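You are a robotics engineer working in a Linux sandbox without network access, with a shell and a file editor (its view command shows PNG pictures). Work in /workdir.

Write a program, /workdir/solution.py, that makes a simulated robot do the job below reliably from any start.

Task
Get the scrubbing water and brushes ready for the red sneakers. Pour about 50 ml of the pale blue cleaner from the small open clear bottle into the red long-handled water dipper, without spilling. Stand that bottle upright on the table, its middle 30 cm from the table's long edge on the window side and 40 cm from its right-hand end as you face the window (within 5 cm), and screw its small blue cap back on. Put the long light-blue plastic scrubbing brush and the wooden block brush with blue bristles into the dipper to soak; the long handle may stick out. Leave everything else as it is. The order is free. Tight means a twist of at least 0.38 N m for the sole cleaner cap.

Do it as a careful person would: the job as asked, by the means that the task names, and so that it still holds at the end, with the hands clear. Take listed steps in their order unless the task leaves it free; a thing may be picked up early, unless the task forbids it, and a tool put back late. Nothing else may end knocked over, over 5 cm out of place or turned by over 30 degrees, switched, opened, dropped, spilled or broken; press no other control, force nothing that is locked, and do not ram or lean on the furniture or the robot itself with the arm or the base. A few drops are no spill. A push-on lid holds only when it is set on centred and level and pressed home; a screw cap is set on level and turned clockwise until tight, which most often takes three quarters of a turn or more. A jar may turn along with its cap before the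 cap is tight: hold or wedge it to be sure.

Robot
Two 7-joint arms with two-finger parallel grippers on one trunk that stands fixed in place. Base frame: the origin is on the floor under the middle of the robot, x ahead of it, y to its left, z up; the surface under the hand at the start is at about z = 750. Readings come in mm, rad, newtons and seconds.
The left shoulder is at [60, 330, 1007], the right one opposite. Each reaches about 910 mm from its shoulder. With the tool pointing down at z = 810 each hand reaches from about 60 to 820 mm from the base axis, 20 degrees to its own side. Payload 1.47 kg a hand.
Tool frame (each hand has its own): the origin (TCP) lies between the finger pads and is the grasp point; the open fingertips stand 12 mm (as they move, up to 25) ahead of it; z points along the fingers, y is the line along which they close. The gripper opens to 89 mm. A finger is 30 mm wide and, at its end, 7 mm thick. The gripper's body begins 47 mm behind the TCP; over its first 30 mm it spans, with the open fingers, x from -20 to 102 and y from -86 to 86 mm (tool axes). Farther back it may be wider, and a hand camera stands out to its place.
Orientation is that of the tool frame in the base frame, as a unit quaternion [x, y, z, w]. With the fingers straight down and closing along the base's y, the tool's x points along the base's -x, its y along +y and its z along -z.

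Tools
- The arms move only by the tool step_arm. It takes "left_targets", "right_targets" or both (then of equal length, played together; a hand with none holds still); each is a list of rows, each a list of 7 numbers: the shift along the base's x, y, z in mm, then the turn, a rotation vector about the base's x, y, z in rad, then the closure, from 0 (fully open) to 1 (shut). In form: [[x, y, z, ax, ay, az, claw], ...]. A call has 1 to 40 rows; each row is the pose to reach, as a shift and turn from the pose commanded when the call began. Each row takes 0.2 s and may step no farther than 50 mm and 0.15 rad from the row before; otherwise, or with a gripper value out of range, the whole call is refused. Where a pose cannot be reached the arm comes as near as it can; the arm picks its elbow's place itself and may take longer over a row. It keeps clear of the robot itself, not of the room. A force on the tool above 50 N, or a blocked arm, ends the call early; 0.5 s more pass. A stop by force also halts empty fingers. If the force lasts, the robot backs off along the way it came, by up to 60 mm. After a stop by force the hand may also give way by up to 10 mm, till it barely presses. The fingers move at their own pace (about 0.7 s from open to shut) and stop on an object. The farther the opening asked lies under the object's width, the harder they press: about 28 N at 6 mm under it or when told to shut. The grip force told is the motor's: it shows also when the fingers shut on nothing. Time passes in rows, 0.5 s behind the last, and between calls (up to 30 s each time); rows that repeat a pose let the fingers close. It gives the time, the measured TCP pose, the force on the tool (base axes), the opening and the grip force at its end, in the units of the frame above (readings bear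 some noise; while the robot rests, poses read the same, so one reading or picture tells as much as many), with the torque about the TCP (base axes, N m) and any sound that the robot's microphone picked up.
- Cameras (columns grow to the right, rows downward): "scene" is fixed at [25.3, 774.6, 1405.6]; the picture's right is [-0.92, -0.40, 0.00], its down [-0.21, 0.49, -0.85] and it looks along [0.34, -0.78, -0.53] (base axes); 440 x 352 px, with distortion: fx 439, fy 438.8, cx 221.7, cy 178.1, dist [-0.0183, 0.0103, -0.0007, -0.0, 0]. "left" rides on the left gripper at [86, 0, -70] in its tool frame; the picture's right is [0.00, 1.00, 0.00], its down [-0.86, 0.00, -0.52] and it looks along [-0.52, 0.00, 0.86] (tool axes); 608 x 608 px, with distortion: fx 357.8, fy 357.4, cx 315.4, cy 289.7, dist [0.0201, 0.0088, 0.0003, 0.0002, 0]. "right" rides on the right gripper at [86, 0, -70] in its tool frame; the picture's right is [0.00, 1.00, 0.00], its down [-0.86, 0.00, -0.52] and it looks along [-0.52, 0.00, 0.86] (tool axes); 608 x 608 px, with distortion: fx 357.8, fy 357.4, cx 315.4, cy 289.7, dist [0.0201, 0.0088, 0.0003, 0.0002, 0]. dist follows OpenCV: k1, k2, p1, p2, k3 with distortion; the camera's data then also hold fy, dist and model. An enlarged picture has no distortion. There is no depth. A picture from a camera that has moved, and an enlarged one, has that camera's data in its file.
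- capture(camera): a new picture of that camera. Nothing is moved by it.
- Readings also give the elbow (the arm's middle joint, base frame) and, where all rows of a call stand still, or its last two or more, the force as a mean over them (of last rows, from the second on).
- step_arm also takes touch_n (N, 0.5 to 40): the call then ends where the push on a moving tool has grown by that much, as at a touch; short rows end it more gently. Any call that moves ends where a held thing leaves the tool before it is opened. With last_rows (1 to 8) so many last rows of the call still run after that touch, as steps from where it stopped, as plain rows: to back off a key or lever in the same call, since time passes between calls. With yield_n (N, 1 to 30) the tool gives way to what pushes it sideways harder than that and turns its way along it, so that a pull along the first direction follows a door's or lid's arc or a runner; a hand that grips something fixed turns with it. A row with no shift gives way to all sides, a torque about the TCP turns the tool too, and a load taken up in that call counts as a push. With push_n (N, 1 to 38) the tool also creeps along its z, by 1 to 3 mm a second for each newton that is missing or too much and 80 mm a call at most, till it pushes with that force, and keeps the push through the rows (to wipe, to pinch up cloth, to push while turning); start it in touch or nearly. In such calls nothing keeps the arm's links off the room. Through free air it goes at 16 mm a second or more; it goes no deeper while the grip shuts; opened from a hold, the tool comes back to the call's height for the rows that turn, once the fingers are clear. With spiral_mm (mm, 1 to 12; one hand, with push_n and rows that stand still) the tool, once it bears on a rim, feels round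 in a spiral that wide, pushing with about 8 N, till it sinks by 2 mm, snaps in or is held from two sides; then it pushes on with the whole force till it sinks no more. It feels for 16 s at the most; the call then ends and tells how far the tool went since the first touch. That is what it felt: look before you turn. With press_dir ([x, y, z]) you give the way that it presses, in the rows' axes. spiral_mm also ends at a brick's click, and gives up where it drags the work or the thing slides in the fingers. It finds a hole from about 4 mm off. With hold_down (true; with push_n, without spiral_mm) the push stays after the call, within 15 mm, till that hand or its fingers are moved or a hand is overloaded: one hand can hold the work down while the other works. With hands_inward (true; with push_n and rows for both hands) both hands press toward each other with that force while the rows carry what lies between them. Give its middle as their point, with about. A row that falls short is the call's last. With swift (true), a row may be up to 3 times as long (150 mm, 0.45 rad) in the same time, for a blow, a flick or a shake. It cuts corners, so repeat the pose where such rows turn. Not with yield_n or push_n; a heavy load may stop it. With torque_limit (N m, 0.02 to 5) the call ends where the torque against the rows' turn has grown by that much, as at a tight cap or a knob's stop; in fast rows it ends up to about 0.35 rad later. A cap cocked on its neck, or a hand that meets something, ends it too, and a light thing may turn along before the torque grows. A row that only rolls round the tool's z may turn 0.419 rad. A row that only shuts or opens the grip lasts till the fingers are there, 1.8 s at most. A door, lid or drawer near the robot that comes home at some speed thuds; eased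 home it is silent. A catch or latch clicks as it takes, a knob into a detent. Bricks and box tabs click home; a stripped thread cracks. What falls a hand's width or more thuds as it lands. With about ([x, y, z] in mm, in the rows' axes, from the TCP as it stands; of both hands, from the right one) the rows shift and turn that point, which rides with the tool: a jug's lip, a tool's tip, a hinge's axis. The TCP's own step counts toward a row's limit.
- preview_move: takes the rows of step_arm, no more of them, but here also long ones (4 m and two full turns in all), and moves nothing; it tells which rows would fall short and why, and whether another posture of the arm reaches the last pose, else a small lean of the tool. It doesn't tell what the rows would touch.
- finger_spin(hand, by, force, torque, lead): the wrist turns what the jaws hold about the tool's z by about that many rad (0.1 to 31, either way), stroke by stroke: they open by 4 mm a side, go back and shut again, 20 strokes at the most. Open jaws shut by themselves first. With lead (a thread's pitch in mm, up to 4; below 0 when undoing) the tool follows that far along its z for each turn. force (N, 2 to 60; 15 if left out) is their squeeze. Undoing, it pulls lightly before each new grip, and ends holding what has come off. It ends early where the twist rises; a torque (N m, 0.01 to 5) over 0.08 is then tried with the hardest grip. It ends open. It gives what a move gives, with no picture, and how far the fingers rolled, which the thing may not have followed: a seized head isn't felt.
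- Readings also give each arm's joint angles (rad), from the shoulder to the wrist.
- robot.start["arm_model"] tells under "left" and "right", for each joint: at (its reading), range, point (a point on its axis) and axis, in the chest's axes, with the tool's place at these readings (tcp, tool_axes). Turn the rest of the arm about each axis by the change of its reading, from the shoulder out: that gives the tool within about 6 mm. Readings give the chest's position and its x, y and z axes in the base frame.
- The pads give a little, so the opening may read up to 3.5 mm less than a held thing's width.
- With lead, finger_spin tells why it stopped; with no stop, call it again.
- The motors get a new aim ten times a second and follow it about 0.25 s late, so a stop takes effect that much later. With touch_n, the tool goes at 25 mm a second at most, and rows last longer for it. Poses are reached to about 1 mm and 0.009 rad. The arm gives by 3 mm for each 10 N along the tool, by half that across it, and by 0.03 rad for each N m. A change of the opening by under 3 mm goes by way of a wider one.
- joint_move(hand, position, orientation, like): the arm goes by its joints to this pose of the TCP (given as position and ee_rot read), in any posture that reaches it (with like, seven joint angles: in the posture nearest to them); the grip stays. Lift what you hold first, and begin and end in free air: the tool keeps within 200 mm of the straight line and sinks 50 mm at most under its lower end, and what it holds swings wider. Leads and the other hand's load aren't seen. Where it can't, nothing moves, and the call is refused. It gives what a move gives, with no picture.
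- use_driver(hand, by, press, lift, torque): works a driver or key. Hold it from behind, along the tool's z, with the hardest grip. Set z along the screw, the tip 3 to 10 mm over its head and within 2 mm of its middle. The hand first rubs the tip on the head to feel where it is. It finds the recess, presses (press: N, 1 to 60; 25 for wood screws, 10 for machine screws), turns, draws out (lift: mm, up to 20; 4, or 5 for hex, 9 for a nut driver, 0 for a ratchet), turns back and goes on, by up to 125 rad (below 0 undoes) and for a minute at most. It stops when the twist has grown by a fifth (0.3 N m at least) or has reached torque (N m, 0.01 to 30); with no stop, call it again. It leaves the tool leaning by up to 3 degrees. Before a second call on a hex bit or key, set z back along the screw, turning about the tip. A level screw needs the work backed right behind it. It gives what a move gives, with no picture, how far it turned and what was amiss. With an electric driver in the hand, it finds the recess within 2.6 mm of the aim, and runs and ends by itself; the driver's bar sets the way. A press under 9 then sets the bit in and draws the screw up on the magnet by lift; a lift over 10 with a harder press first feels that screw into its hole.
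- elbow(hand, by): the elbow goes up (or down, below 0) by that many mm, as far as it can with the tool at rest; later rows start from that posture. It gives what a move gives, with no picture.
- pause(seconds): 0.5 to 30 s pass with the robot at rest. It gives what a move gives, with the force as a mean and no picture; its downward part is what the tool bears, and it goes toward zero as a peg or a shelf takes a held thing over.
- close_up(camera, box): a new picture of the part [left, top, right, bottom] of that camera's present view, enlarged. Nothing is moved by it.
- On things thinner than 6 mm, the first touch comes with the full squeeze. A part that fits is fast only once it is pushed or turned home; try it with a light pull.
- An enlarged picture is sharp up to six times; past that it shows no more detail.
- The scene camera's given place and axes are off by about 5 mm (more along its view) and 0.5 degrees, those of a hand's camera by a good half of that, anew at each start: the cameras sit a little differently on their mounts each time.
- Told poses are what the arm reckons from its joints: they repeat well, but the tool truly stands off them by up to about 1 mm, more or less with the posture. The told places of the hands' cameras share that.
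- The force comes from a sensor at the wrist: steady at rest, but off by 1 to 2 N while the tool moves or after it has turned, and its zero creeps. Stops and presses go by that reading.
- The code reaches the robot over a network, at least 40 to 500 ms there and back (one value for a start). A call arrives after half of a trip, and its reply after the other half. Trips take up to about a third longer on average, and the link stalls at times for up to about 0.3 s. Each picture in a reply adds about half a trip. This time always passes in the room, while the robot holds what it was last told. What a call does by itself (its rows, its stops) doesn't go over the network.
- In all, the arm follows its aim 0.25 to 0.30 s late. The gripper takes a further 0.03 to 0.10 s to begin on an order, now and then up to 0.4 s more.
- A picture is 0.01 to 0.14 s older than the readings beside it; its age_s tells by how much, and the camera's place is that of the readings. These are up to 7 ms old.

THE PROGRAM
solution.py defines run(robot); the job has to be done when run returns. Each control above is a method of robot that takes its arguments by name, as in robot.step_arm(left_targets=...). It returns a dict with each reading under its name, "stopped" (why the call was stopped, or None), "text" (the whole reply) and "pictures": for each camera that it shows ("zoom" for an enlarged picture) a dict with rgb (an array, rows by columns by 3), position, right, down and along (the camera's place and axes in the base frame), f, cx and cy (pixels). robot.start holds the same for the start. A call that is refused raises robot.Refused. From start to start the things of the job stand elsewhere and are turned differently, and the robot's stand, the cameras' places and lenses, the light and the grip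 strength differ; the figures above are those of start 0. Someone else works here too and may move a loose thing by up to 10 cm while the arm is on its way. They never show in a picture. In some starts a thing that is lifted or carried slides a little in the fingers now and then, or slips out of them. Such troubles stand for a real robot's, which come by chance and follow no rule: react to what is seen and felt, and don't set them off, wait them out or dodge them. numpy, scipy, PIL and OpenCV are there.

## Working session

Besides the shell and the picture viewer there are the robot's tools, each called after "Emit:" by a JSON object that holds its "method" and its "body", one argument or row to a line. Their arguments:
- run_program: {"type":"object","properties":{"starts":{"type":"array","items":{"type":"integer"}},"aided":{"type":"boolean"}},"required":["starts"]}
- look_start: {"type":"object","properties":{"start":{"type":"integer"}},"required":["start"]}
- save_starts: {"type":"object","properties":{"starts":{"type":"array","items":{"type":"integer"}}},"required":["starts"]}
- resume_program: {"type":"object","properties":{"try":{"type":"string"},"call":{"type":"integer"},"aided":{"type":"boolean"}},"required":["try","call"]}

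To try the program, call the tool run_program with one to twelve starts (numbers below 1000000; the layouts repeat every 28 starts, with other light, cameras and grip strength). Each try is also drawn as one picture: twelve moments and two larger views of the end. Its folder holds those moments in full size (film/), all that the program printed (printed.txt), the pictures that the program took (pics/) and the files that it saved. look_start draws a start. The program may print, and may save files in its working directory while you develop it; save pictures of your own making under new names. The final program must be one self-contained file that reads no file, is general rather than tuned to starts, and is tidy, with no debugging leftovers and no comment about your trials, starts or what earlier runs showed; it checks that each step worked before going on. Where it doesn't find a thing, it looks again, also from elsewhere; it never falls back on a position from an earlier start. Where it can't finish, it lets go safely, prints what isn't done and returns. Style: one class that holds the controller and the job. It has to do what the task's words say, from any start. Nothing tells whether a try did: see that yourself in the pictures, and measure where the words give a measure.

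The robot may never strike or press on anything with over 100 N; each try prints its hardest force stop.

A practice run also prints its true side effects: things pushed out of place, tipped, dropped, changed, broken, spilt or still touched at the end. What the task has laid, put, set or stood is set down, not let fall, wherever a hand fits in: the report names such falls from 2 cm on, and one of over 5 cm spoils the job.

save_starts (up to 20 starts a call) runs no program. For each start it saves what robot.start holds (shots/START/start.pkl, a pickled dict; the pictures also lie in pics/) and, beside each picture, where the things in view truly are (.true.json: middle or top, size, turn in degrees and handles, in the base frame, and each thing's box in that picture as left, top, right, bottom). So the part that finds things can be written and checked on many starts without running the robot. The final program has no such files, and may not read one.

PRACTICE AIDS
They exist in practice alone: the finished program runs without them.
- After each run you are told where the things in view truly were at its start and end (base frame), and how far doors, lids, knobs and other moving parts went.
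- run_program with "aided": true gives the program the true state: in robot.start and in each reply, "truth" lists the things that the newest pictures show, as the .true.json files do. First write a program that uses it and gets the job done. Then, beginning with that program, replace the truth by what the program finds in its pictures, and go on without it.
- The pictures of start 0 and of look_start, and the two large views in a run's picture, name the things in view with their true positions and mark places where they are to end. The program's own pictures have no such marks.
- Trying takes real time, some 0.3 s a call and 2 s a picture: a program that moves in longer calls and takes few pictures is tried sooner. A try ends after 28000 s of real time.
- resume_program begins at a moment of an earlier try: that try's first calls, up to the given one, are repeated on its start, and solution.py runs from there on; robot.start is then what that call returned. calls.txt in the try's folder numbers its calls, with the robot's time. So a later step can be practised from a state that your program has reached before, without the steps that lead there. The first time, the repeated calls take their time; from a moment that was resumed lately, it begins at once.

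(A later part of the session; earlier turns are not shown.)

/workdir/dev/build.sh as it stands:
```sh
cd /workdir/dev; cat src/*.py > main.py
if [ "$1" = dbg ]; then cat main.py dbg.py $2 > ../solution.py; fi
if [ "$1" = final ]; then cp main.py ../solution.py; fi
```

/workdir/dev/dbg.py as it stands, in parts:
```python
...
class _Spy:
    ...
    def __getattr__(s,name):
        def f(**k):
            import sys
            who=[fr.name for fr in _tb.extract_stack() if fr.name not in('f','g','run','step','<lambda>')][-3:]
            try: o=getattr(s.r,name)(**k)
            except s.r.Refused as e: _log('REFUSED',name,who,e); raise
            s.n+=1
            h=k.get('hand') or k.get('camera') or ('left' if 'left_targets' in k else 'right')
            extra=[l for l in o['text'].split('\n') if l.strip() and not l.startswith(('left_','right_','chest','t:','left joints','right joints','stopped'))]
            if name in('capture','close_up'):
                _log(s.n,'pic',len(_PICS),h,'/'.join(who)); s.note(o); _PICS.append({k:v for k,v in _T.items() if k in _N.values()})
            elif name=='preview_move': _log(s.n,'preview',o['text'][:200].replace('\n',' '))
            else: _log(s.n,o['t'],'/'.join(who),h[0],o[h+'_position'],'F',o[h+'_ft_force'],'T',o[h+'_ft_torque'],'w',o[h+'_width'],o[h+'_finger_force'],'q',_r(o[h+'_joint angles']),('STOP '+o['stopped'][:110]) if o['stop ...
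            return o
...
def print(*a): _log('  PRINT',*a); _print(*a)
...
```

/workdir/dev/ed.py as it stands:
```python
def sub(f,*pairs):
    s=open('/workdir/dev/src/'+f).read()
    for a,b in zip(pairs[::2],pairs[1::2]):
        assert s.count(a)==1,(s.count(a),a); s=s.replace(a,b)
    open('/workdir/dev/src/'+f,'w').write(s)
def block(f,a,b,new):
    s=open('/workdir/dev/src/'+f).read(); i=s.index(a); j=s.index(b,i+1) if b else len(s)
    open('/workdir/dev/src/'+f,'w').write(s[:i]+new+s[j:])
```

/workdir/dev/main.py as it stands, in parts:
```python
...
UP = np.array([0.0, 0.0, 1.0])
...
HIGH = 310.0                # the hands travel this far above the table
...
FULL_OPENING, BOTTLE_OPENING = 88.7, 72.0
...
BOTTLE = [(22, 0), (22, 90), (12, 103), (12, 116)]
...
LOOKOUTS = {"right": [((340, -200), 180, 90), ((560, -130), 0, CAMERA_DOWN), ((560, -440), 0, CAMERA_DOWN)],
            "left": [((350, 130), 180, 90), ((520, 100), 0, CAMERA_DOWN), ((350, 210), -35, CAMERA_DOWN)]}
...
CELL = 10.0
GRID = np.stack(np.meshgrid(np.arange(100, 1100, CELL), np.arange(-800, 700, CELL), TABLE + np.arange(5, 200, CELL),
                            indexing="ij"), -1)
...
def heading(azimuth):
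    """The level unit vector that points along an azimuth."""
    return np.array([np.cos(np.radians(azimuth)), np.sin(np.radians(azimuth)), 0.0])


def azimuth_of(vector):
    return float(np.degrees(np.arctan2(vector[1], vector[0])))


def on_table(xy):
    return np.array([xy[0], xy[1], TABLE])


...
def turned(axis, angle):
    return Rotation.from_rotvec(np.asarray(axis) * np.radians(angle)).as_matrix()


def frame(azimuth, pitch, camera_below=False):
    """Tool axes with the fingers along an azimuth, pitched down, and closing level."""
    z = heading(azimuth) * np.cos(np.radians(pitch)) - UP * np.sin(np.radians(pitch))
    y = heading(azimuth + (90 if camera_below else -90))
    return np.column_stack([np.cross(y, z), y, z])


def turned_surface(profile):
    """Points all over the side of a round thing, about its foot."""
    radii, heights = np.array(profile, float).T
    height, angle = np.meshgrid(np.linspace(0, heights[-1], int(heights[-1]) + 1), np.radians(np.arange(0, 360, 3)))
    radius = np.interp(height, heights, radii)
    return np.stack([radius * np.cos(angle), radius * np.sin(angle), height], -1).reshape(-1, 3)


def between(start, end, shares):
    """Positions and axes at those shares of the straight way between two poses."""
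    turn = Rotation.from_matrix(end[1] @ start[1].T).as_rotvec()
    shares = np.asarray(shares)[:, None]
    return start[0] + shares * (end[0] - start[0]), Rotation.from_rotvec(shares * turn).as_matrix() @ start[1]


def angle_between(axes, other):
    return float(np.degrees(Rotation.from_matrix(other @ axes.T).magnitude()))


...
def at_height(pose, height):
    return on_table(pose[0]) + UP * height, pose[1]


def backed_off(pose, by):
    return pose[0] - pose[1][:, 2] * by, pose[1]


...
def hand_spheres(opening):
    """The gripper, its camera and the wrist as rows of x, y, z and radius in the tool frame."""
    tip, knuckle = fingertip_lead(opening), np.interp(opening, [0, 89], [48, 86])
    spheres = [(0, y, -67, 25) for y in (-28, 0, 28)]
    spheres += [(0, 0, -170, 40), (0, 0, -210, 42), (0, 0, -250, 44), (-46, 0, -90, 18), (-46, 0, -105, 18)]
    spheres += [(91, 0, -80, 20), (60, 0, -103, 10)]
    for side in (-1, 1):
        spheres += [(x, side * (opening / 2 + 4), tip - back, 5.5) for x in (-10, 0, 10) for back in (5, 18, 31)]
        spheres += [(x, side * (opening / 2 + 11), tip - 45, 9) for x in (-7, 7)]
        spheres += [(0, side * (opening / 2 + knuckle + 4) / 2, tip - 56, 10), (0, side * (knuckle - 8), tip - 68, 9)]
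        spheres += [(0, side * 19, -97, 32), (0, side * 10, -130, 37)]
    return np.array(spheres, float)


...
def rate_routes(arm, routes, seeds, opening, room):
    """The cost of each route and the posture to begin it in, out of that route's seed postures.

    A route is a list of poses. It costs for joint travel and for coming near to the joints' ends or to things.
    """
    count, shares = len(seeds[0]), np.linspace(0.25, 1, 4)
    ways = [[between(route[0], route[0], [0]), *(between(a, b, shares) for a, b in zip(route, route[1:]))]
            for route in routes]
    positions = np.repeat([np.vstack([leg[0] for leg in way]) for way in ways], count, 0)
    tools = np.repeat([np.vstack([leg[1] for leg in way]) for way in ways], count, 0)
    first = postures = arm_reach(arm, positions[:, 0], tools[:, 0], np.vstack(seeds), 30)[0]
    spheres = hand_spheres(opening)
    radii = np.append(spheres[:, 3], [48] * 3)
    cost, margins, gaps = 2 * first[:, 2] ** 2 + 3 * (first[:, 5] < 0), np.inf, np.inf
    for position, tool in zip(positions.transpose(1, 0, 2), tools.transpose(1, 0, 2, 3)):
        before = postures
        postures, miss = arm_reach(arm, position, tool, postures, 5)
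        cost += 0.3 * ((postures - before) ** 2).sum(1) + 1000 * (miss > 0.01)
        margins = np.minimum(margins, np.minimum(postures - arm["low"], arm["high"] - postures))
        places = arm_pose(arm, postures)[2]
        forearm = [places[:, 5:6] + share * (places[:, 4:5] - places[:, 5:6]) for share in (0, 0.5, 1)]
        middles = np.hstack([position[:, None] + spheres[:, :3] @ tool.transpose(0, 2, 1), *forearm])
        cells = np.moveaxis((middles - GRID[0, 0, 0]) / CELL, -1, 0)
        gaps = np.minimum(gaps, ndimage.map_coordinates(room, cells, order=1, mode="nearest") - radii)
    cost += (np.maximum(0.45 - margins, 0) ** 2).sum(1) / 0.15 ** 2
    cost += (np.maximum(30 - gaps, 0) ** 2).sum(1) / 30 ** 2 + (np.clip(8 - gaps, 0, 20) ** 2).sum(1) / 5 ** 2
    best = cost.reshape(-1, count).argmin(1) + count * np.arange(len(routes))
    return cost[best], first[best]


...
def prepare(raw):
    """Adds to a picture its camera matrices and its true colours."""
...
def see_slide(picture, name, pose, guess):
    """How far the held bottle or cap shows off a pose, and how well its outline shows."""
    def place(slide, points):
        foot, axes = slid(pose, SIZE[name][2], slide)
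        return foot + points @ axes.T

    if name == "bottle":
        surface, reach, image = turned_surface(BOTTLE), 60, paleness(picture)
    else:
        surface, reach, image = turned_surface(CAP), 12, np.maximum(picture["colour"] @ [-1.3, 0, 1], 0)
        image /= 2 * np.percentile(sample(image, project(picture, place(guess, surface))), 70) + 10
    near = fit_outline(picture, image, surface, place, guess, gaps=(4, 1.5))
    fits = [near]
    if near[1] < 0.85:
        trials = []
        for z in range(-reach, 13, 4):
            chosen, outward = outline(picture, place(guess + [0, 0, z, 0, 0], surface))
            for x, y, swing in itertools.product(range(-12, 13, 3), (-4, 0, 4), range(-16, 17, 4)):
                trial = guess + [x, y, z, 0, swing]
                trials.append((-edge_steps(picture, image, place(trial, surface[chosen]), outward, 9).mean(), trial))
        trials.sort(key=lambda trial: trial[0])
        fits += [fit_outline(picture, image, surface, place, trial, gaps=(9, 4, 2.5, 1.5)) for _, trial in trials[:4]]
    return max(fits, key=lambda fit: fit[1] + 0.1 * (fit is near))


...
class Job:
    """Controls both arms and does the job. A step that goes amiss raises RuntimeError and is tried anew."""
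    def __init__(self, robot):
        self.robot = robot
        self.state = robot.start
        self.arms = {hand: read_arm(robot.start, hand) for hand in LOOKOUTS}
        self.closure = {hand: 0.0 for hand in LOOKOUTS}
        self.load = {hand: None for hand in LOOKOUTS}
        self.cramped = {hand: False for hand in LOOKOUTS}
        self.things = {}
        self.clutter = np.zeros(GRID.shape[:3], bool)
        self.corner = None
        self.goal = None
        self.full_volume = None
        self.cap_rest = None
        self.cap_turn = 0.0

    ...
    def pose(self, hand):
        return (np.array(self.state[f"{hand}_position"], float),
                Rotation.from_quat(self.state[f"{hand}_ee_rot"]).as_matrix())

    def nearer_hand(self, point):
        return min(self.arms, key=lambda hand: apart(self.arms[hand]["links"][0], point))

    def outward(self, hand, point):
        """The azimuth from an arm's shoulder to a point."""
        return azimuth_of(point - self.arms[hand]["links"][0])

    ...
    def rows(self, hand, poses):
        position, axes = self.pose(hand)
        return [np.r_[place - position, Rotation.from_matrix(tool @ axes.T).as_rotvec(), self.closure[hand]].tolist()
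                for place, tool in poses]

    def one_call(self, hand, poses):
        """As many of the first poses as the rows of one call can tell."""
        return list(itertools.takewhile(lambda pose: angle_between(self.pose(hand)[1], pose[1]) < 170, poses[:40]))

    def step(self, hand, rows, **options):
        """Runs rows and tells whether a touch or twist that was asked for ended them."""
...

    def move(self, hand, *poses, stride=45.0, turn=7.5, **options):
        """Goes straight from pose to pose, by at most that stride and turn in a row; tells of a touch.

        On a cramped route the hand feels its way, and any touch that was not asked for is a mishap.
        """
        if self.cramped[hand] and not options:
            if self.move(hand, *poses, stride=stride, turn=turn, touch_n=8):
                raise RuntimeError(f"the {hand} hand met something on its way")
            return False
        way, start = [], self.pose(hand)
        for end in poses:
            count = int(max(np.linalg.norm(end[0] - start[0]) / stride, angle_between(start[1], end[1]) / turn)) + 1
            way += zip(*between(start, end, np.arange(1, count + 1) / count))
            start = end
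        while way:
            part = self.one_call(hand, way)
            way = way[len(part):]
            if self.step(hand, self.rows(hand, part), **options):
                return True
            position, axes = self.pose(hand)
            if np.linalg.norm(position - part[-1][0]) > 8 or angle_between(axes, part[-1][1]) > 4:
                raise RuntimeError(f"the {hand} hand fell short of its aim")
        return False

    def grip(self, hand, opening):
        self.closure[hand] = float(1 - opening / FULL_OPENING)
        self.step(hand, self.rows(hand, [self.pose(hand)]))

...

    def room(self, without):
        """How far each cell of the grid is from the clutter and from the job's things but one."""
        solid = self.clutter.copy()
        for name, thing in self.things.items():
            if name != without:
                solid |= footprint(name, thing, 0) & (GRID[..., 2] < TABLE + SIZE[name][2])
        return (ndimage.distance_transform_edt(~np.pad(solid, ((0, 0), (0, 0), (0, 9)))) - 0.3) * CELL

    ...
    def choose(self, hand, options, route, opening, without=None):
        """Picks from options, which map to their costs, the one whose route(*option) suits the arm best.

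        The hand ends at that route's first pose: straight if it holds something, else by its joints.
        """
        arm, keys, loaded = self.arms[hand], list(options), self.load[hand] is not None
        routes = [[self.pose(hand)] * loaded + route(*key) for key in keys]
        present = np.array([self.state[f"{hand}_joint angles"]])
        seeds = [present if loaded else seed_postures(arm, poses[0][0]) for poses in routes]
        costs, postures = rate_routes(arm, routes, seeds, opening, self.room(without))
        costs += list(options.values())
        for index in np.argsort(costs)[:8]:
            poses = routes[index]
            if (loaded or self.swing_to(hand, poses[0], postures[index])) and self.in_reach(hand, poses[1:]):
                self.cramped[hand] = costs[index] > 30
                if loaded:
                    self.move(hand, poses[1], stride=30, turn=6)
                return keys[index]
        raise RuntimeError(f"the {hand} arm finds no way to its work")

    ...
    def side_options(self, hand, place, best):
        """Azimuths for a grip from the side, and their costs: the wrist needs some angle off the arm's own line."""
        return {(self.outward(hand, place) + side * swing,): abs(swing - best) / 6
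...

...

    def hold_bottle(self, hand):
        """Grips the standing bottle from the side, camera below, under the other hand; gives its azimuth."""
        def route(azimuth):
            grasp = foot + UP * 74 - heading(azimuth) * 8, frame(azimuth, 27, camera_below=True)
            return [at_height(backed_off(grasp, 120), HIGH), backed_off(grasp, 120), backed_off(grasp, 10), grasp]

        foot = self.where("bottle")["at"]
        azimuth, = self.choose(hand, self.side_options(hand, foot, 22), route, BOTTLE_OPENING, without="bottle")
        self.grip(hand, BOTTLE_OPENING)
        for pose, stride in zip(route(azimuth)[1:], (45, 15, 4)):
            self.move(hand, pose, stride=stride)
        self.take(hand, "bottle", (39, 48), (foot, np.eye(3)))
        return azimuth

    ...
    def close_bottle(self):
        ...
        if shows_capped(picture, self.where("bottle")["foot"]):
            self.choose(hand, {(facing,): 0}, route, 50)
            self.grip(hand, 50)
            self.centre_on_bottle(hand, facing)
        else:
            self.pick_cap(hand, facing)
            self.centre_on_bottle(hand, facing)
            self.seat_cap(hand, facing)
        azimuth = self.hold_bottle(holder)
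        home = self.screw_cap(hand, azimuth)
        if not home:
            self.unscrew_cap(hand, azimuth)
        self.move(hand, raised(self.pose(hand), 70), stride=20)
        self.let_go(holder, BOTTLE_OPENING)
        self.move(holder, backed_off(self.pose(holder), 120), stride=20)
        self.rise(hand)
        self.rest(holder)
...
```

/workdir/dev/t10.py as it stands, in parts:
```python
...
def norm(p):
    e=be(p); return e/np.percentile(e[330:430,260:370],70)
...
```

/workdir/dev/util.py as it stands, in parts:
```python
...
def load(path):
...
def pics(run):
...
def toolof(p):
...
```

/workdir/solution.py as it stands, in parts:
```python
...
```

View /workdir/dev/v.png

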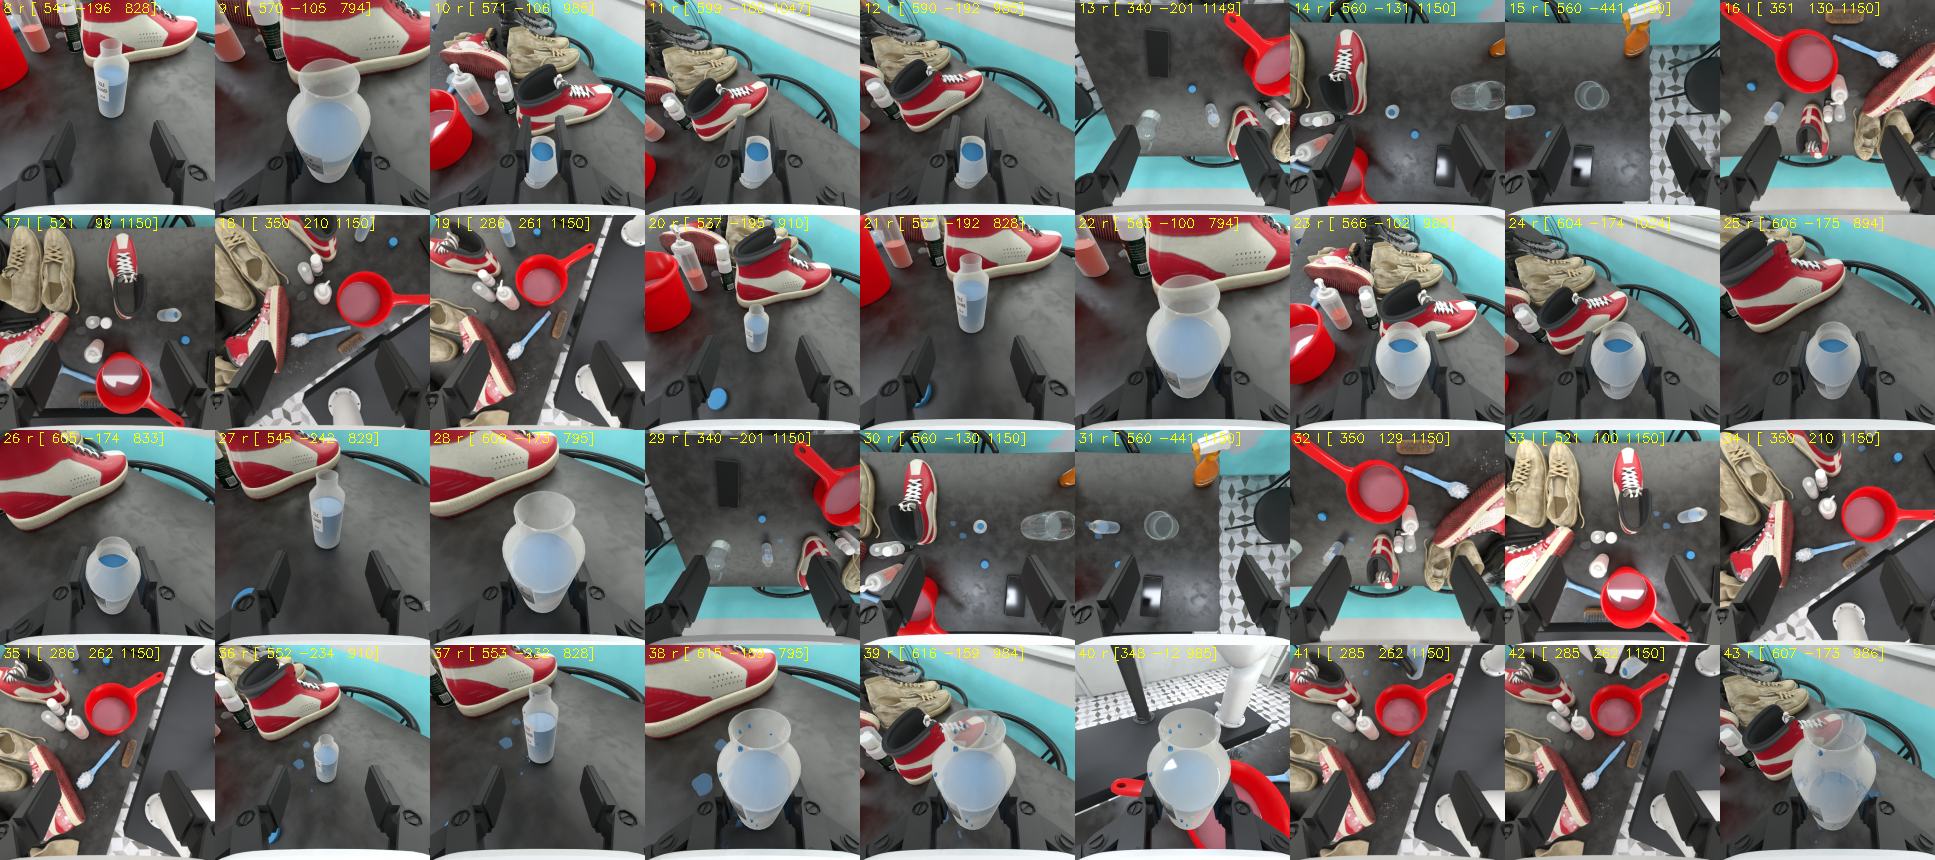

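```bash
cd /workdir/dev; cat ed.py; cat > t22.py <<'E'
import numpy as np, main as M
from main import *
def sph(pose,w):
    s=hand_spheres(w); s[:,:3]=pose[0]+s[:,:3]@pose[1].T; return s
foot=np.array([604,-268,750.]); out=-47.7
Rr=sph((foot+UP*131,frame(out+22,90)),29.5)
for b in (120,110,100,90):
    row=[]
    for sw in (-38,-30,-22,-14,14,22,30,38):
        az=out+sw; g=foot+UP*74-heading(az)*8,frame(az,27,True); n=backed_off(g,b)
        gaps=[]
        for a,e in ((at_height(n,HIGH),n),(n,g)):
            m=1e9
            for p in zip(*between(a,e,np.linspace(0,1,30))):
                L=sph(p,72); m=min(m,(np.linalg.norm(L[:,None,:3]-Rr[None,:,:3],axis=2)-L[:,None,3]-Rr[None,:,3]).min())
            gaps.append(int(m))
        L=sph(n,72); gaps.append(int((np.linalg.norm(L[:,:3]-[566,-77,906],axis=1)-L[:,3]).min()))
        row.append(gaps)
    print(b,row)
E
python3 t22.py; for r in ../runs/032* ../runs/031*; do grep -B1 -A1 "hold_bottle/choose/swing_to\|hold_bottle/choose l" $r/trace.txt | grep -v "^[0-9]" | sed 's/, \[[^]]*\])//; s/([0-9.]*s)//' | tr -d '\n'; echo; done
```

```text
def sub(f,*pairs):
    s=open('/workdir/dev/src/'+f).read()
    for a,b in zip(pairs[::2],pairs[1::2]):
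        assert s.count(a)==1,(s.count(a),a); s=s.replace(a,b)
    open('/workdir/dev/src/'+f,'w').write(s)
def block(f,a,b,new):
    s=open('/workdir/dev/src/'+f).read(); i=s.index(a); j=s.index(b,i+1) if b else len(s)
    open('/workdir/dev/src/'+f,'w').write(s[:i]+new+s[j:])
120 [[41, 11, -13], [44, 16, -8], [44, 18, -9], [40, 19, 6], [40, 20, 62], [43, 20, 86], [40, 20, 110], [38, 20, 134]]
110 [[33, 11, -19], [36, 16, -12], [35, 18, -15], [32, 19, 8], [33, 20, 60], [36, 20, 83], [33, 20, 106], [30, 20, 129]]
100 [[24, 11, -18], [27, 16, -11], [26, 18, -15], [23, 19, 6], [26, 20, 59], [30, 20, 80], [26, 20, 102], [23, 20, 124]]
90 [[16, 11, -12], [18, 16, -15], [17, 18, -10], [15, 19, 7], [20, 20, 60], [25, 20, 79], [20, 20, 99], [16, 20, 120]]
     rate_routes ([1.2, 1.8, 1.9, 8.6] 
     rate_routes ([18.2, 21.3, 22.7, 22.8] 
     rate_routes ([1.2, 1.3, 1.6, 1.7] 
     rate_routes ([1.7, 19.1, 20.1, 21.8] 
     rate_routes ([1.4, 6.7, 19.6, 20.3] 
     rate_routes ([2.2, 2.7, 4.1, 13.8] 
     rate_routes ([22.5, 23.0, 23.1, 23.3] 
     rate_routes ([21.3, 21.8, 21.8, 22.3] 
     rate_routes ([1.6, 5.4, 18.9, 20.2] 
     rate_routes ([0.8, 0.8, 1.3, 2.0] 
     rate_routes ([21.4, 21.7, 21.9, 22.7] 
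REFUSED joint_move ['hold_bottle', 'choose', 'swing_to'] it found no way there; nothing moved
     rate_routes ([2.4, 3.2, 13.3, 16.0] 
     rate_routes ([21.6, 21.8, 22.3, 22.3] 
     rate_routes ([20.5, 22.7, 23.0, 23.2] 
     rate_routes ([2.2, 3.1, 3.1, 13.6] 
     rate_routes ([1.4, 19.3, 20.5, 20.5] 
     rate_routes ([21.5, 21.5, 21.9, 22.6] 
     rate_routes ([1.4, 11.6, 19.0, 20.0] 

     rate_routes ([6.4, 16.1, 21.1, 21.9] 
     rate_routes ([1.3, 5.3, 19.6, 20.5] 
```

```bash
cd /workdir/dev; for r in ../runs/032* ../runs/031*; do echo -n "$(basename $r) "; grep -B1 -A4 "hold_bottle/choose/swing_to\|hold_bottle/choose l" $r/trace.txt | grep "rate_routes\|choose \[\|hold_bottle/move" | sed 's/, \[[^]]*\])//; s/([0-9.]*s)//; s/.*move l//; s/F .* q/q/; s/rate_routes//; s/, /,/g' | tr -d '\n' | tr -s ' '; echo; done
```

```text
032_start102  ([1.2,1.8,1.9,8.6] choose [-28.7] [556.2,-165.0,878.4] q [0.3,0.6,0.6,1.8,-2.3,0.6,-0.9] 
032_start107  ([18.2,21.3,22.7,22.8] choose [-25.2] [505.0,-213.6,880.6] q [-1.4,-1.1,2.2,1.5,2.7,-0.2,1.6] 
032_start116  ([1.2,1.3,1.6,1.7] choose [-17.4] [549.8,-128.9,879.3] q [0.3,0.6,0.7,1.9,-2.2,0.8,-0.9] 
032_start129  ([1.7,19.1,20.1,21.8] choose [-22.7] [501.8,-168.9,878.8] q [0.3,0.6,0.7,2.0,-2.2,0.8,-0.9] 
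032_start132  ([1.4,6.7,19.6,20.3] choose [-23.2] [499.9,-173.6,878.0] q [0.4,0.6,0.7,1.9,-2.2,0.8,-0.9] 
032_start133  ([2.2,2.7,4.1,13.8] choose [-20.4] [500.5,-131.1,877.8] q [0.2,0.6,0.8,2.1,-2.2,0.9,-0.9] 
032_start134  ([22.5,23.0,23.1,23.3] choose [-23.3] [550.4,-226.8,877.9] q [-1.6,-0.9,2.2,1.5,-1.7,0.0,-0.7] 
032_start135  ([21.3,21.8,21.8,22.3] choose [-25.7] [507.3,-225.7,878.6] q [-1.7,-0.7,2.5,1.7,-1.9,0.2,-0.6] 
032_start136  ([1.6,5.4,18.9,20.2] choose [-23.0] [498.1,-168.6,878.9] q [0.3,0.6,0.7,2.0,-2.2,0.8,-0.9] 
032_start137  ([0.8,0.8,1.3,2.0] choose [-18.8] [584.4,-178.6,880.1] q [0.5,0.7,0.4,1.7,-2.1,0.6,-1.0] 
031_start120  ([21.4,21.7,21.9,22.7] choose [-25.6] [503.6,-218.6,878.8] q [-1.7,-0.7,2.5,1.7,-1.9,0.2,-0.6] 
031_start121  choose [-28.6] [554.7,-163.8,879.2] q [0.3,0.6,0.6,1.8,-2.3,0.6,-0.9] 
031_start122  ([2.4,3.2,13.3,16.0] choose [-20.4] [494.6,-126.4,878.1] q [0.1,0.6,0.9,2.1,-2.2,0.9,-0.9] 
031_start123  ([21.6,21.8,22.3,22.3] choose [-25.6] [505.8,-221.7,877.9] q [-1.7,-0.7,2.5,1.7,-2.0,0.2,-0.6] 
031_start124  ([20.5,22.7,23.0,23.2] choose [-59.4] [599.0,-176.5,879.2] q [0.5,0.7,0.4,1.5,2.3,0.2,0.5] 
031_start125  ([2.2,3.1,3.1,13.6] choose [-20.5] [496.2,-130.6,878.4] q [0.1,0.6,0.9,2.1,-2.2,0.9,-0.9] 
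031_start126  ([1.4,19.3,20.5,20.5] choose [-22.7] [503.8,-170.1,878.1] q [0.4,0.6,0.7,1.9,-2.2,0.8,-0.9] 
031_start127  ([21.5,21.5,21.9,22.6] choose [-25.3] [506.6,-216.9,878.8] q [-1.7,-0.7,2.5,1.7,-1.9,0.2,-0.6] 
031_start128  ([1.4,11.6,19.0,20.0] choose [-22.5] [503.6,-166.8,879.4] q [0.3,0.6,0.7,2.0,-2.2,0.8,-0.9] 
031_start129 
031_start130  ([6.4,16.1,21.1,21.9] choose [-56.7] [585.1,-115.2,879.0] q [0.4,0.6,0.3,1.8,2.4,0.3,0.4] 
031_start131  ([1.3,5.3,19.6,20.5] choose [-22.7] [506.2,-173.2,877.9] q [0.4,0.6,0.7,1.9,-2.2,0.8,-0.9] 
```

```bash
cd /workdir/dev; cat > e.py <<'E'
from ed import *
sub('b_arm.py','''        spheres += [(0, side * 19, -97, 32), (0, side * 10, -130, 37)]
    return np.array(spheres, float)
''','''        spheres += [(0, side * (knuckle + 24) / 2, -68, 14), (0, side * 19, -97, 32), (0, side * 10, -130, 37)]
    return np.array(spheres, float)


def clearance(room, points):
    """The room, which is given for the cells of the grid, at any points."""
    return ndimage.map_coordinates(room, np.moveaxis((points - GRID[0, 0, 0]) / CELL, -1, 0), order=1, mode="nearest")
''','''        cells = np.moveaxis((middles - GRID[0, 0, 0]) / CELL, -1, 0)
        gaps = np.minimum(gaps, ndimage.map_coordinates(room, cells, order=1, mode="nearest") - radii)
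''','''        gaps = np.minimum(gaps, clearance(room, middles) - radii)
''')
sub('c_vision.py','turned_surface(BOTTLE), 60, paleness','turned_surface(BOTTLE), 64, paleness',
'for z in range(-reach, 13, 4):','for z in np.arange(-reach - guess[2], 13, 4):')
sub('d_job.py','''        self.cramped = {hand: False for hand in LOOKOUTS}
        self.things = {}
        self.clutter = np.zeros(GRID.shape[:3], bool)
''','''        self.things = {}
        self.clutter = np.zeros(GRID.shape[:3], bool)
        self.touched = np.zeros(GRID.shape[:3], bool)
        self.rooms = {hand: self.room() for hand in LOOKOUTS}
''','''    def nearer_hand(self, point):''','''    def spheres(self, hand, pose):
        """The spheres that make up the hand at a pose, in the base frame."""
        spheres = hand_spheres(self.state[f"{hand}_width"])
        return np.column_stack([pose[0] + spheres[:, :3] @ pose[1].T, spheres[:, 3]])

    def nearest_part(self, hand, pose):
        """How near the hand comes to other things at a pose, and where that part of it is."""
        spheres = self.spheres(hand, pose)
        gaps = clearance(self.rooms[hand], spheres[:, :3]) - spheres[:, 3]
        return gaps.min(), spheres[gaps.argmin(), :3]

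    def nearer_hand(self, point):''',
'''    def room(self, without):
        """How far each cell of the grid is from the clutter and from the job's things but one."""
        solid = self.clutter.copy()
''','''    def room(self, without=None):
        """How far each cell of the grid is from the clutter, seen or touched, and from the job's things but one."""
        solid = self.clutter | self.touched
''','''        costs, postures = rate_routes(arm, routes, seeds, opening, self.room(without))
''','''        self.rooms[hand] = self.room(without)
        costs, postures = rate_routes(arm, routes, seeds, opening, self.rooms[hand])
''','''                self.cramped[hand] = costs[index] > 30
''','',
'''        position, axes = self.pose(hand)
        spheres = hand_spheres(self.state[f"{hand}_width"])
        spheres[:, :3] = position + spheres[:, :3] @ axes.T
        return {**prepare(self.robot.capture(camera=hand)["pictures"][hand]), "hand": spheres,
''','''        picture = prepare(self.robot.capture(camera=hand)["pictures"][hand])
        return {**picture, "hand": self.spheres(hand, self.pose(hand)),
''','''    def hold_bottle(self, hand):
        """Grips the standing bottle from the side, camera below, under the other hand; gives its azimuth."""
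''','''    def hold_bottle(self, hand, facing):
        """Grips the standing bottle under the other hand, camera below, if it can along an azimuth; gives its own."""
''','''        azimuth, = self.choose(hand, self.side_options(hand, foot, 22), route, BOTTLE_OPENING, without="bottle")
''','''        options = {key: cost + ((key[0] - facing) / 8) ** 2 for key, cost in self.side_options(hand, foot, 22).items()}
        azimuth, = self.choose(hand, options, route, BOTTLE_OPENING, without="bottle")
''','self.hold_bottle(holder)','self.hold_bottle(holder, facing)')
block('d_job.py','    def move(self','    def grip(self','''    def follow(self, hand, way, **options):
        """Goes through poses, one in each row, and checks that they are reached; tells of a touch."""
        while way:
            part = self.one_call(hand, way)
            way = way[len(part):]
            if self.step(hand, self.rows(hand, part), **options):
                return True
            position, axes = self.pose(hand)
            if np.linalg.norm(position - part[-1][0]) > 8 or angle_between(axes, part[-1][1]) > 4:
                raise RuntimeError(f"the {hand} hand fell short of its aim")
        return False

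    def move(self, hand, *poses, stride=45.0, turn=7.5, **options):
        """Goes straight from pose to pose, by at most that stride and turn in a row; tells of a touch.

        Going down near other things the hand feels its way, and a touch that was not asked for is a mishap.
        """
        way, start = [], self.pose(hand)
        for end in poses:
            count = int(max(np.linalg.norm(end[0] - start[0]) / stride, angle_between(start[1], end[1]) / turn)) + 1
            way += zip(*between(start, end, np.arange(1, count + 1) / count))
            start = end
        if options or way[-1][0][2] > self.pose(hand)[0][2] - 3:
            return self.follow(hand, way, **options)
        free = list(itertools.takewhile(lambda pose: self.nearest_part(hand, pose)[0] > 25, way))
        self.follow(hand, free)
        if self.follow(hand, way[len(free):], touch_n=8):
            self.touched |= np.linalg.norm(GRID - self.nearest_part(hand, self.pose(hand))[1], axis=-1) < 20
            raise RuntimeError(f"the {hand} hand met something on its way")
        return False

''')
E
python3 e.py; tail -c 200 src/c_vision.py | od -c | tail -4; printf '\n' >> src/c_vision.py; sh build.sh dbg; awk 'length>120' main.py; grep -n -B3 -A3 "the robot and its job" main.py
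cat > t23.py <<'E'
from util import *; import main as M; from main import *
F=pics('033_start143')
for seq in ((9,10,11,12),(22,23,24,25,26)):
    g=np.zeros(5)
    for i in seq:
        p=prepare(load(F[i])); pos,R=toolof(p)
        if i==seq[0]:
            az=azimuth_of(R[:,2]); seat=R.T@(on_table(pos+heading(az)*4)-pos),frame(az,20).T@turned(UP,az)
        g,s=see_slide(p,'bottle',(pos+R@seat[0],R@seat[1]),g); print(i,np.round(g,1),s)
E
python3 t23.py
```

```text
0000240   t   h       /       2       -       2   5   )       &       (
0000260   a   l   o   n   g       >       2   5   )   )   [   .   .   .
0000300   ,       N   o   n   e   ]  \n
0000310
646-    return (standing | jutting) & ((abs(across - width / 2) < width / 2 - 25) & (along > 25))[..., None]
647-
648-
649:# ---------------------------------------------------------------- the robot and its job
650-
651-class Job:
652-    """Controls both arms and does the job. A step that goes amiss raises RuntimeError and is tried anew."""
9 [-1.5 -1.   1.5 -0.2 -0.4] 0.8472222222222222
10 [  4.9   3.7 -61.2   2.5   5.1] 0.5277777777777778
11 [   9.3    0.4 -115.2    5.4    5. ] 0.6388888888888888
12 [   9.6    0.3 -114.8    5.     4.8] 0.6527777777777778
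22 [-2.2 -0.8  1.5 -0.2 -0.6] 0.9027777777777778
23 [  1.2  -0.9 -36.9   0.1  -0.7] 0.9861111111111112
24 [  1.3  -0.9 -37.1   0.1  -0.8] 0.9305555555555556
25 [  1.2  -0.9 -37.    0.   -0.8] 0.9722222222222222
26 [  1.3  -1.  -37.    0.   -0.8] 0.9861111111111112Traceback (most recent call last):
  File "/workdir/dev/e.py", line 2, in <module>
    sub('b_arm.py','''        spheres += [(0, side * 19, -97, 32), (0, side * 10, -130, 37)]
    ~~~^^^^^^^^^^^^^^^^^^^^^^^^^^^^^^^^^^^^^^^^^^^^^^^^^^^^^^^^^^^^^^^^^^^^^^^^^^^^^^^^^^^^^
        return np.array(spheres, float)
        ^^^^^^^^^^^^^^^^^^^^^^^^^^^^^^^
    ...<9 lines>...
    ''','''        gaps = np.minimum(gaps, clearance(room, middles) - radii)
    ^^^^^^^^^^^^^^^^^^^^^^^^^^^^^^^^^^^^^^^^^^^^^^^^^^^^^^^^^^^^^^^^^^^^^^^^
    ''')
    ^^^^
  File "/workdir/dev/ed.py", line 4, in sub
    assert s.count(a)==1,(s.count(a),a); s=s.replace(a,b)
           ^^^^^^^^^^^^^
AssertionError: (0, '        spheres += [(0, side * 19, -97, 32), (0, side * 10, -130, 37)]\n    return np.array(spheres, float)\n')
```

```bash
cd /workdir/dev; grep -n "side \* 19\|map_coordinates(room\|def see_slide\|def move" src/*
```

```text
src/a_head.py:162:        spheres += [(0, side * 19, -97, 32), (0, side * 10, -130, 37)]
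src/b_arm.py:74:        gaps = np.minimum(gaps, ndimage.map_coordinates(room, cells, order=1, mode="nearest") - radii)
src/c_vision.py:316:def see_slide(picture, name, pose, guess):
src/d_job.py:60:    def move(self, hand, *poses, stride=45.0, turn=7.5, **options):
```

```bash
cd /workdir/dev; python3 - <<'E'
s=open('e.py').read()
s=s.replace("sub('b_arm.py','''        spheres +=","sub('a_head.py','''        spheres +=").replace("""''','''        cells = np.moveaxis""","""''')\nsub('b_arm.py','''        cells = np.moveaxis""")
open('e.py','w').write(s)
E
python3 e.py && sh build.sh dbg; awk 'length>120' main.py; python3 t23.py; diff <(cat src_032/*.py) main.py | grep -c '^[<>]'
```

```text
9 [-1.5 -1.   1.5 -0.2 -0.4] 0.8472222222222222
10 [ -2.3   4.9 -68.8   1.8  -3. ] 0.5972222222222222
11 [ -2.5   4.9 -68.1   1.8  -3.1] 0.5694444444444444
12 [ -3.1   5.3 -65.7   1.4  -3.5] 0.5555555555555556
22 [-2.2 -0.8  1.5 -0.2 -0.6] 0.9027777777777778
23 [  1.3  -0.9 -36.9   0.1  -0.7] 0.9861111111111112
24 [  1.7  -1.  -36.3   0.   -0. ] 0.8472222222222222
25 [  1.3  -1.  -37.1   0.   -0.7] 0.9861111111111112
26 [  1.3  -0.9 -37.    0.   -0.8] 0.9861111111111112
87
```

```bash
cd /workdir/dev; cat > x6.py <<'E'
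_so=Job.side_options; _once=[]
def _so2(self,hand,place,best):
    if hand=='left' and not _once:
        _once.append(1); return {(self.outward(hand,place)-19,):0}
    return _so(self,hand,place,best)
Job.side_options=_so2
E
sh build.sh dbg x6.py
```

```text
(no output)
```

Emit:
{"method": "run_program", "body": {
  "starts": [148]
}}

```text
start 148: the program ran to its end; ended at 347 s after 194 calls; force stops 0; side effects: none; picture: runs/038_start148/film.png
truly, at the start (base frame, mm): sole cleaner bottle middle [541.0, -196.0, 808.0], turned 49.0 degrees; red water dipper middle [318.0, -91.0, 812.0], turned -125.0 degrees; right table top top [556.0, -430.0, 750.0], turned -90.0 degrees; blue scrubbing brush middle [339.0, 147.0, 765.0], turned -111.0 degrees; blue-bristled block brush middle [245.0, 70.0, 771.0], turned -90.0 degrees; soap pump middle [449.0, 52.0, 912.0], slid to -0.0 (shut 0.0, open 10.0); pump top middle [448.0, 56.0, 823.0], turned -90.0 degrees; white spray cap middle [539.0, 18.0, 867.0], turned -102.0 degrees; white cleaner spray button middle [542.0, 61.0, 856.0], slid to -0.0 (shut 0.0, open 4.0); clear spray cap middle [542.0, 61.0, 848.0], turned -90.0 degrees; soap pump bottle middle [448.0, 56.0, 813.0], turned -90.0 degrees; waterproofing spray can middle [539.0, 18.0, 805.0], turned -102.0 degrees; white cleaner spray middle [542.0, 61.0, 798.0], turned -90.0 degrees; right red sneaker middle [485.0, 303.0, 801.0], turned -41.0 degrees; phone middle [346.0, -402.0, 755.0], turned -95.0 degrees; sole cleaner cap middle [470.0, -280.0, 757.0], turned -90.0 degrees
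truly, at the end (base frame, mm): sole cleaner bottle middle [604.0, -271.0, 808.0], turned 23.0 degrees; red water dipper middle [318.0, -91.0, 812.0], turned -125.0 degrees; right table top top [556.0, -430.0, 750.0], turned -90.0 degrees; blue scrubbing brush middle [319.0, -7.0, 872.0], turned 113.0 degrees; blue-bristled block brush middle [373.0, -25.0, 819.0], turned 123.0 degrees; soap pump middle [449.0, 52.0, 912.0], slid to -0.0 (shut 0.0, open 10.0); pump top middle [448.0, 56.0, 823.0], turned -90.0 degrees; glass jar middle [615.0, -465.0, 836.0], turned -90.0 degrees; sole cleaner cap middle [604.0, -271.0, 862.0], turned -172.0 degrees; small spray bottle trigger middle [789.0, -571.0, 930.0], turned to -0.0 degrees (shut 0.0, open 20.0); white spray cap middle [539.0, 18.0, 867.0], turned -102.0 degrees; soap pump bottle middle [448.0, 56.0, 813.0], turned -90.0 degrees; white cleaner spray button middle [542.0, 61.0, 856.0], slid to -0.0 (shut 0.0, open 4.0); clear spray cap middle [542.0, 61.0, 848.0], turned -90.0 degrees; waterproofing spray can middle [539.0, 18.0, 805.0], turned -102.0 degrees; white cleaner spray middle [542.0, 61.0, 798.0], turned -90.0 degrees
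truly, parts that move: soap pump slides from 0 (shut) to 10 (open) mm: -0 at the start, -0 to -0 on the way, -0 at the end; white cleaner spray button slides from 0 (shut) to 4 (open) mm: -0 at the start, -0 to -0 on the way, -0 at the end; small spray bottle trigger turns from 0 (shut) to 20 (open) degrees: -0 at the start, -0 to -0 on the way, -0 at the end
Poured about 51 ml of the cleaner.
Mishap: the left hand met something on its way.
The cap is tight after 353 degrees.
The block brush is in the dipper.
The long brush is in the dipper.
The job is done.
```

```bash
cd /workdir/dev; grep -n -B6 -A3 "PRINT Mishap" ../runs/038_start148/trace.txt | cut -c1-170; grep -B1 -A3 "hold_bottle/choose/swing_to" ../runs/038_start148/trace.txt | tail -5 | cut -c1-170; sed -i "s/'f','g','run','step',/'f','g','run','step','follow',/" dbg.py; sh build.sh dbg
```

```text
126-73 127.7 hold_bottle/choose/swing_to l [558.3, -164.5, 1060.1] F [-0.3, 0.2, -0.9] T [-0.16, -0.04, 0.0] w 88.8 0.0 q [0.3, 0.3, 0.5, 1.8, 1.4, 0.2, 1.5]  
127-74 preview every row is in reach
128-     choose [-66.8] (0.1s)
129-75 128.8 close_bottle/hold_bottle/grip l [558.3, -164.3, 1060.0] F [-0.3, 0.2, -0.7] T [-0.13, -0.04, 0.01] w 72.0 0.1 q [0.3, 0.3, 0.5, 1.8, 1.4, 0.2, 1.5]  
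130-76 130.2 hold_bottle/move/follow l [558.8, -164.0, 951.5] F [-0.4, 0.3, -0.9] T [-0.16, -0.06, 0.02] w 72.0 0.1 q [0.3, 0.5, 0.6, 1.7, 1.9, 0.2, 0.8]  
131-77 134.0 hold_bottle/move/follow l [558.3, -164.1, 885.5] F [-1.0, 0.2, 1.6] T [0.11, -0.06, 0.05] w 72.0 0.0 q [0.3, 0.6, 0.5, 1.7, 2.1, 0.3, 0.6] STOP stopped in ro
132:  PRINT Mishap: the left hand met something on its way.
133-78 135.6 rise/move/follow l [557.6, -162.7, 1060.4] F [0.0, 0.0, 0.0] T [0.0, 0.01, -0.01] w 72.0 0.1 q [0.3, 0.3, 0.6, 1.8, 1.4, 0.2, 1.5]  
134-79 136.6 clear_hands/clear_hand/grip l [558.7, -163.0, 1060.2] F [0.1, 0.3, -0.1] T [-0.02, 0.0, -0.03] w 88.8 0.1 q [0.3, 0.3, 0.6, 1.8, 1.4, 0.2, 1.5]  
135-80 137.6 clear_hand/let_go/grip r [603.7, -269.1, 880.7] F [0.0, 0.0, 0.0] T [0.0, 0.0, -0.01] w 47.6 0.0 q [0.4, 0.4, -0.3, 1.8, 0.2, 1.0, 0.5]  
     rate_routes ([11.1, 19.4, 20.8, 21.4], [-1.4, -0.9, 1.9, 1.2, -2.7, -0.5, 0.4]) (0.1s)
105 187.2 hold_bottle/choose/swing_to l [497.0, -218.0, 1060.2] F [1.9, 0.1, 1.4] T [0.13, 0.26, -0.1] w 88.8 0.1 q [-1.4, -0.9, 1.8, 1.2, -2.5, -0.5, 0.3]  
106 preview every row is in reach
     choose [-25.9] (0.2s)
107 188.3 close_bottle/hold_bottle/grip l [497.2, -217.8, 1059.8] F [1.8, -0.1, 1.7] T [0.15, 0.29, -0.07] w 72.0 0.0 q [-1.4, -0.9, 1.8, 1.2, -2.5, -0.5, 0.3]  
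```

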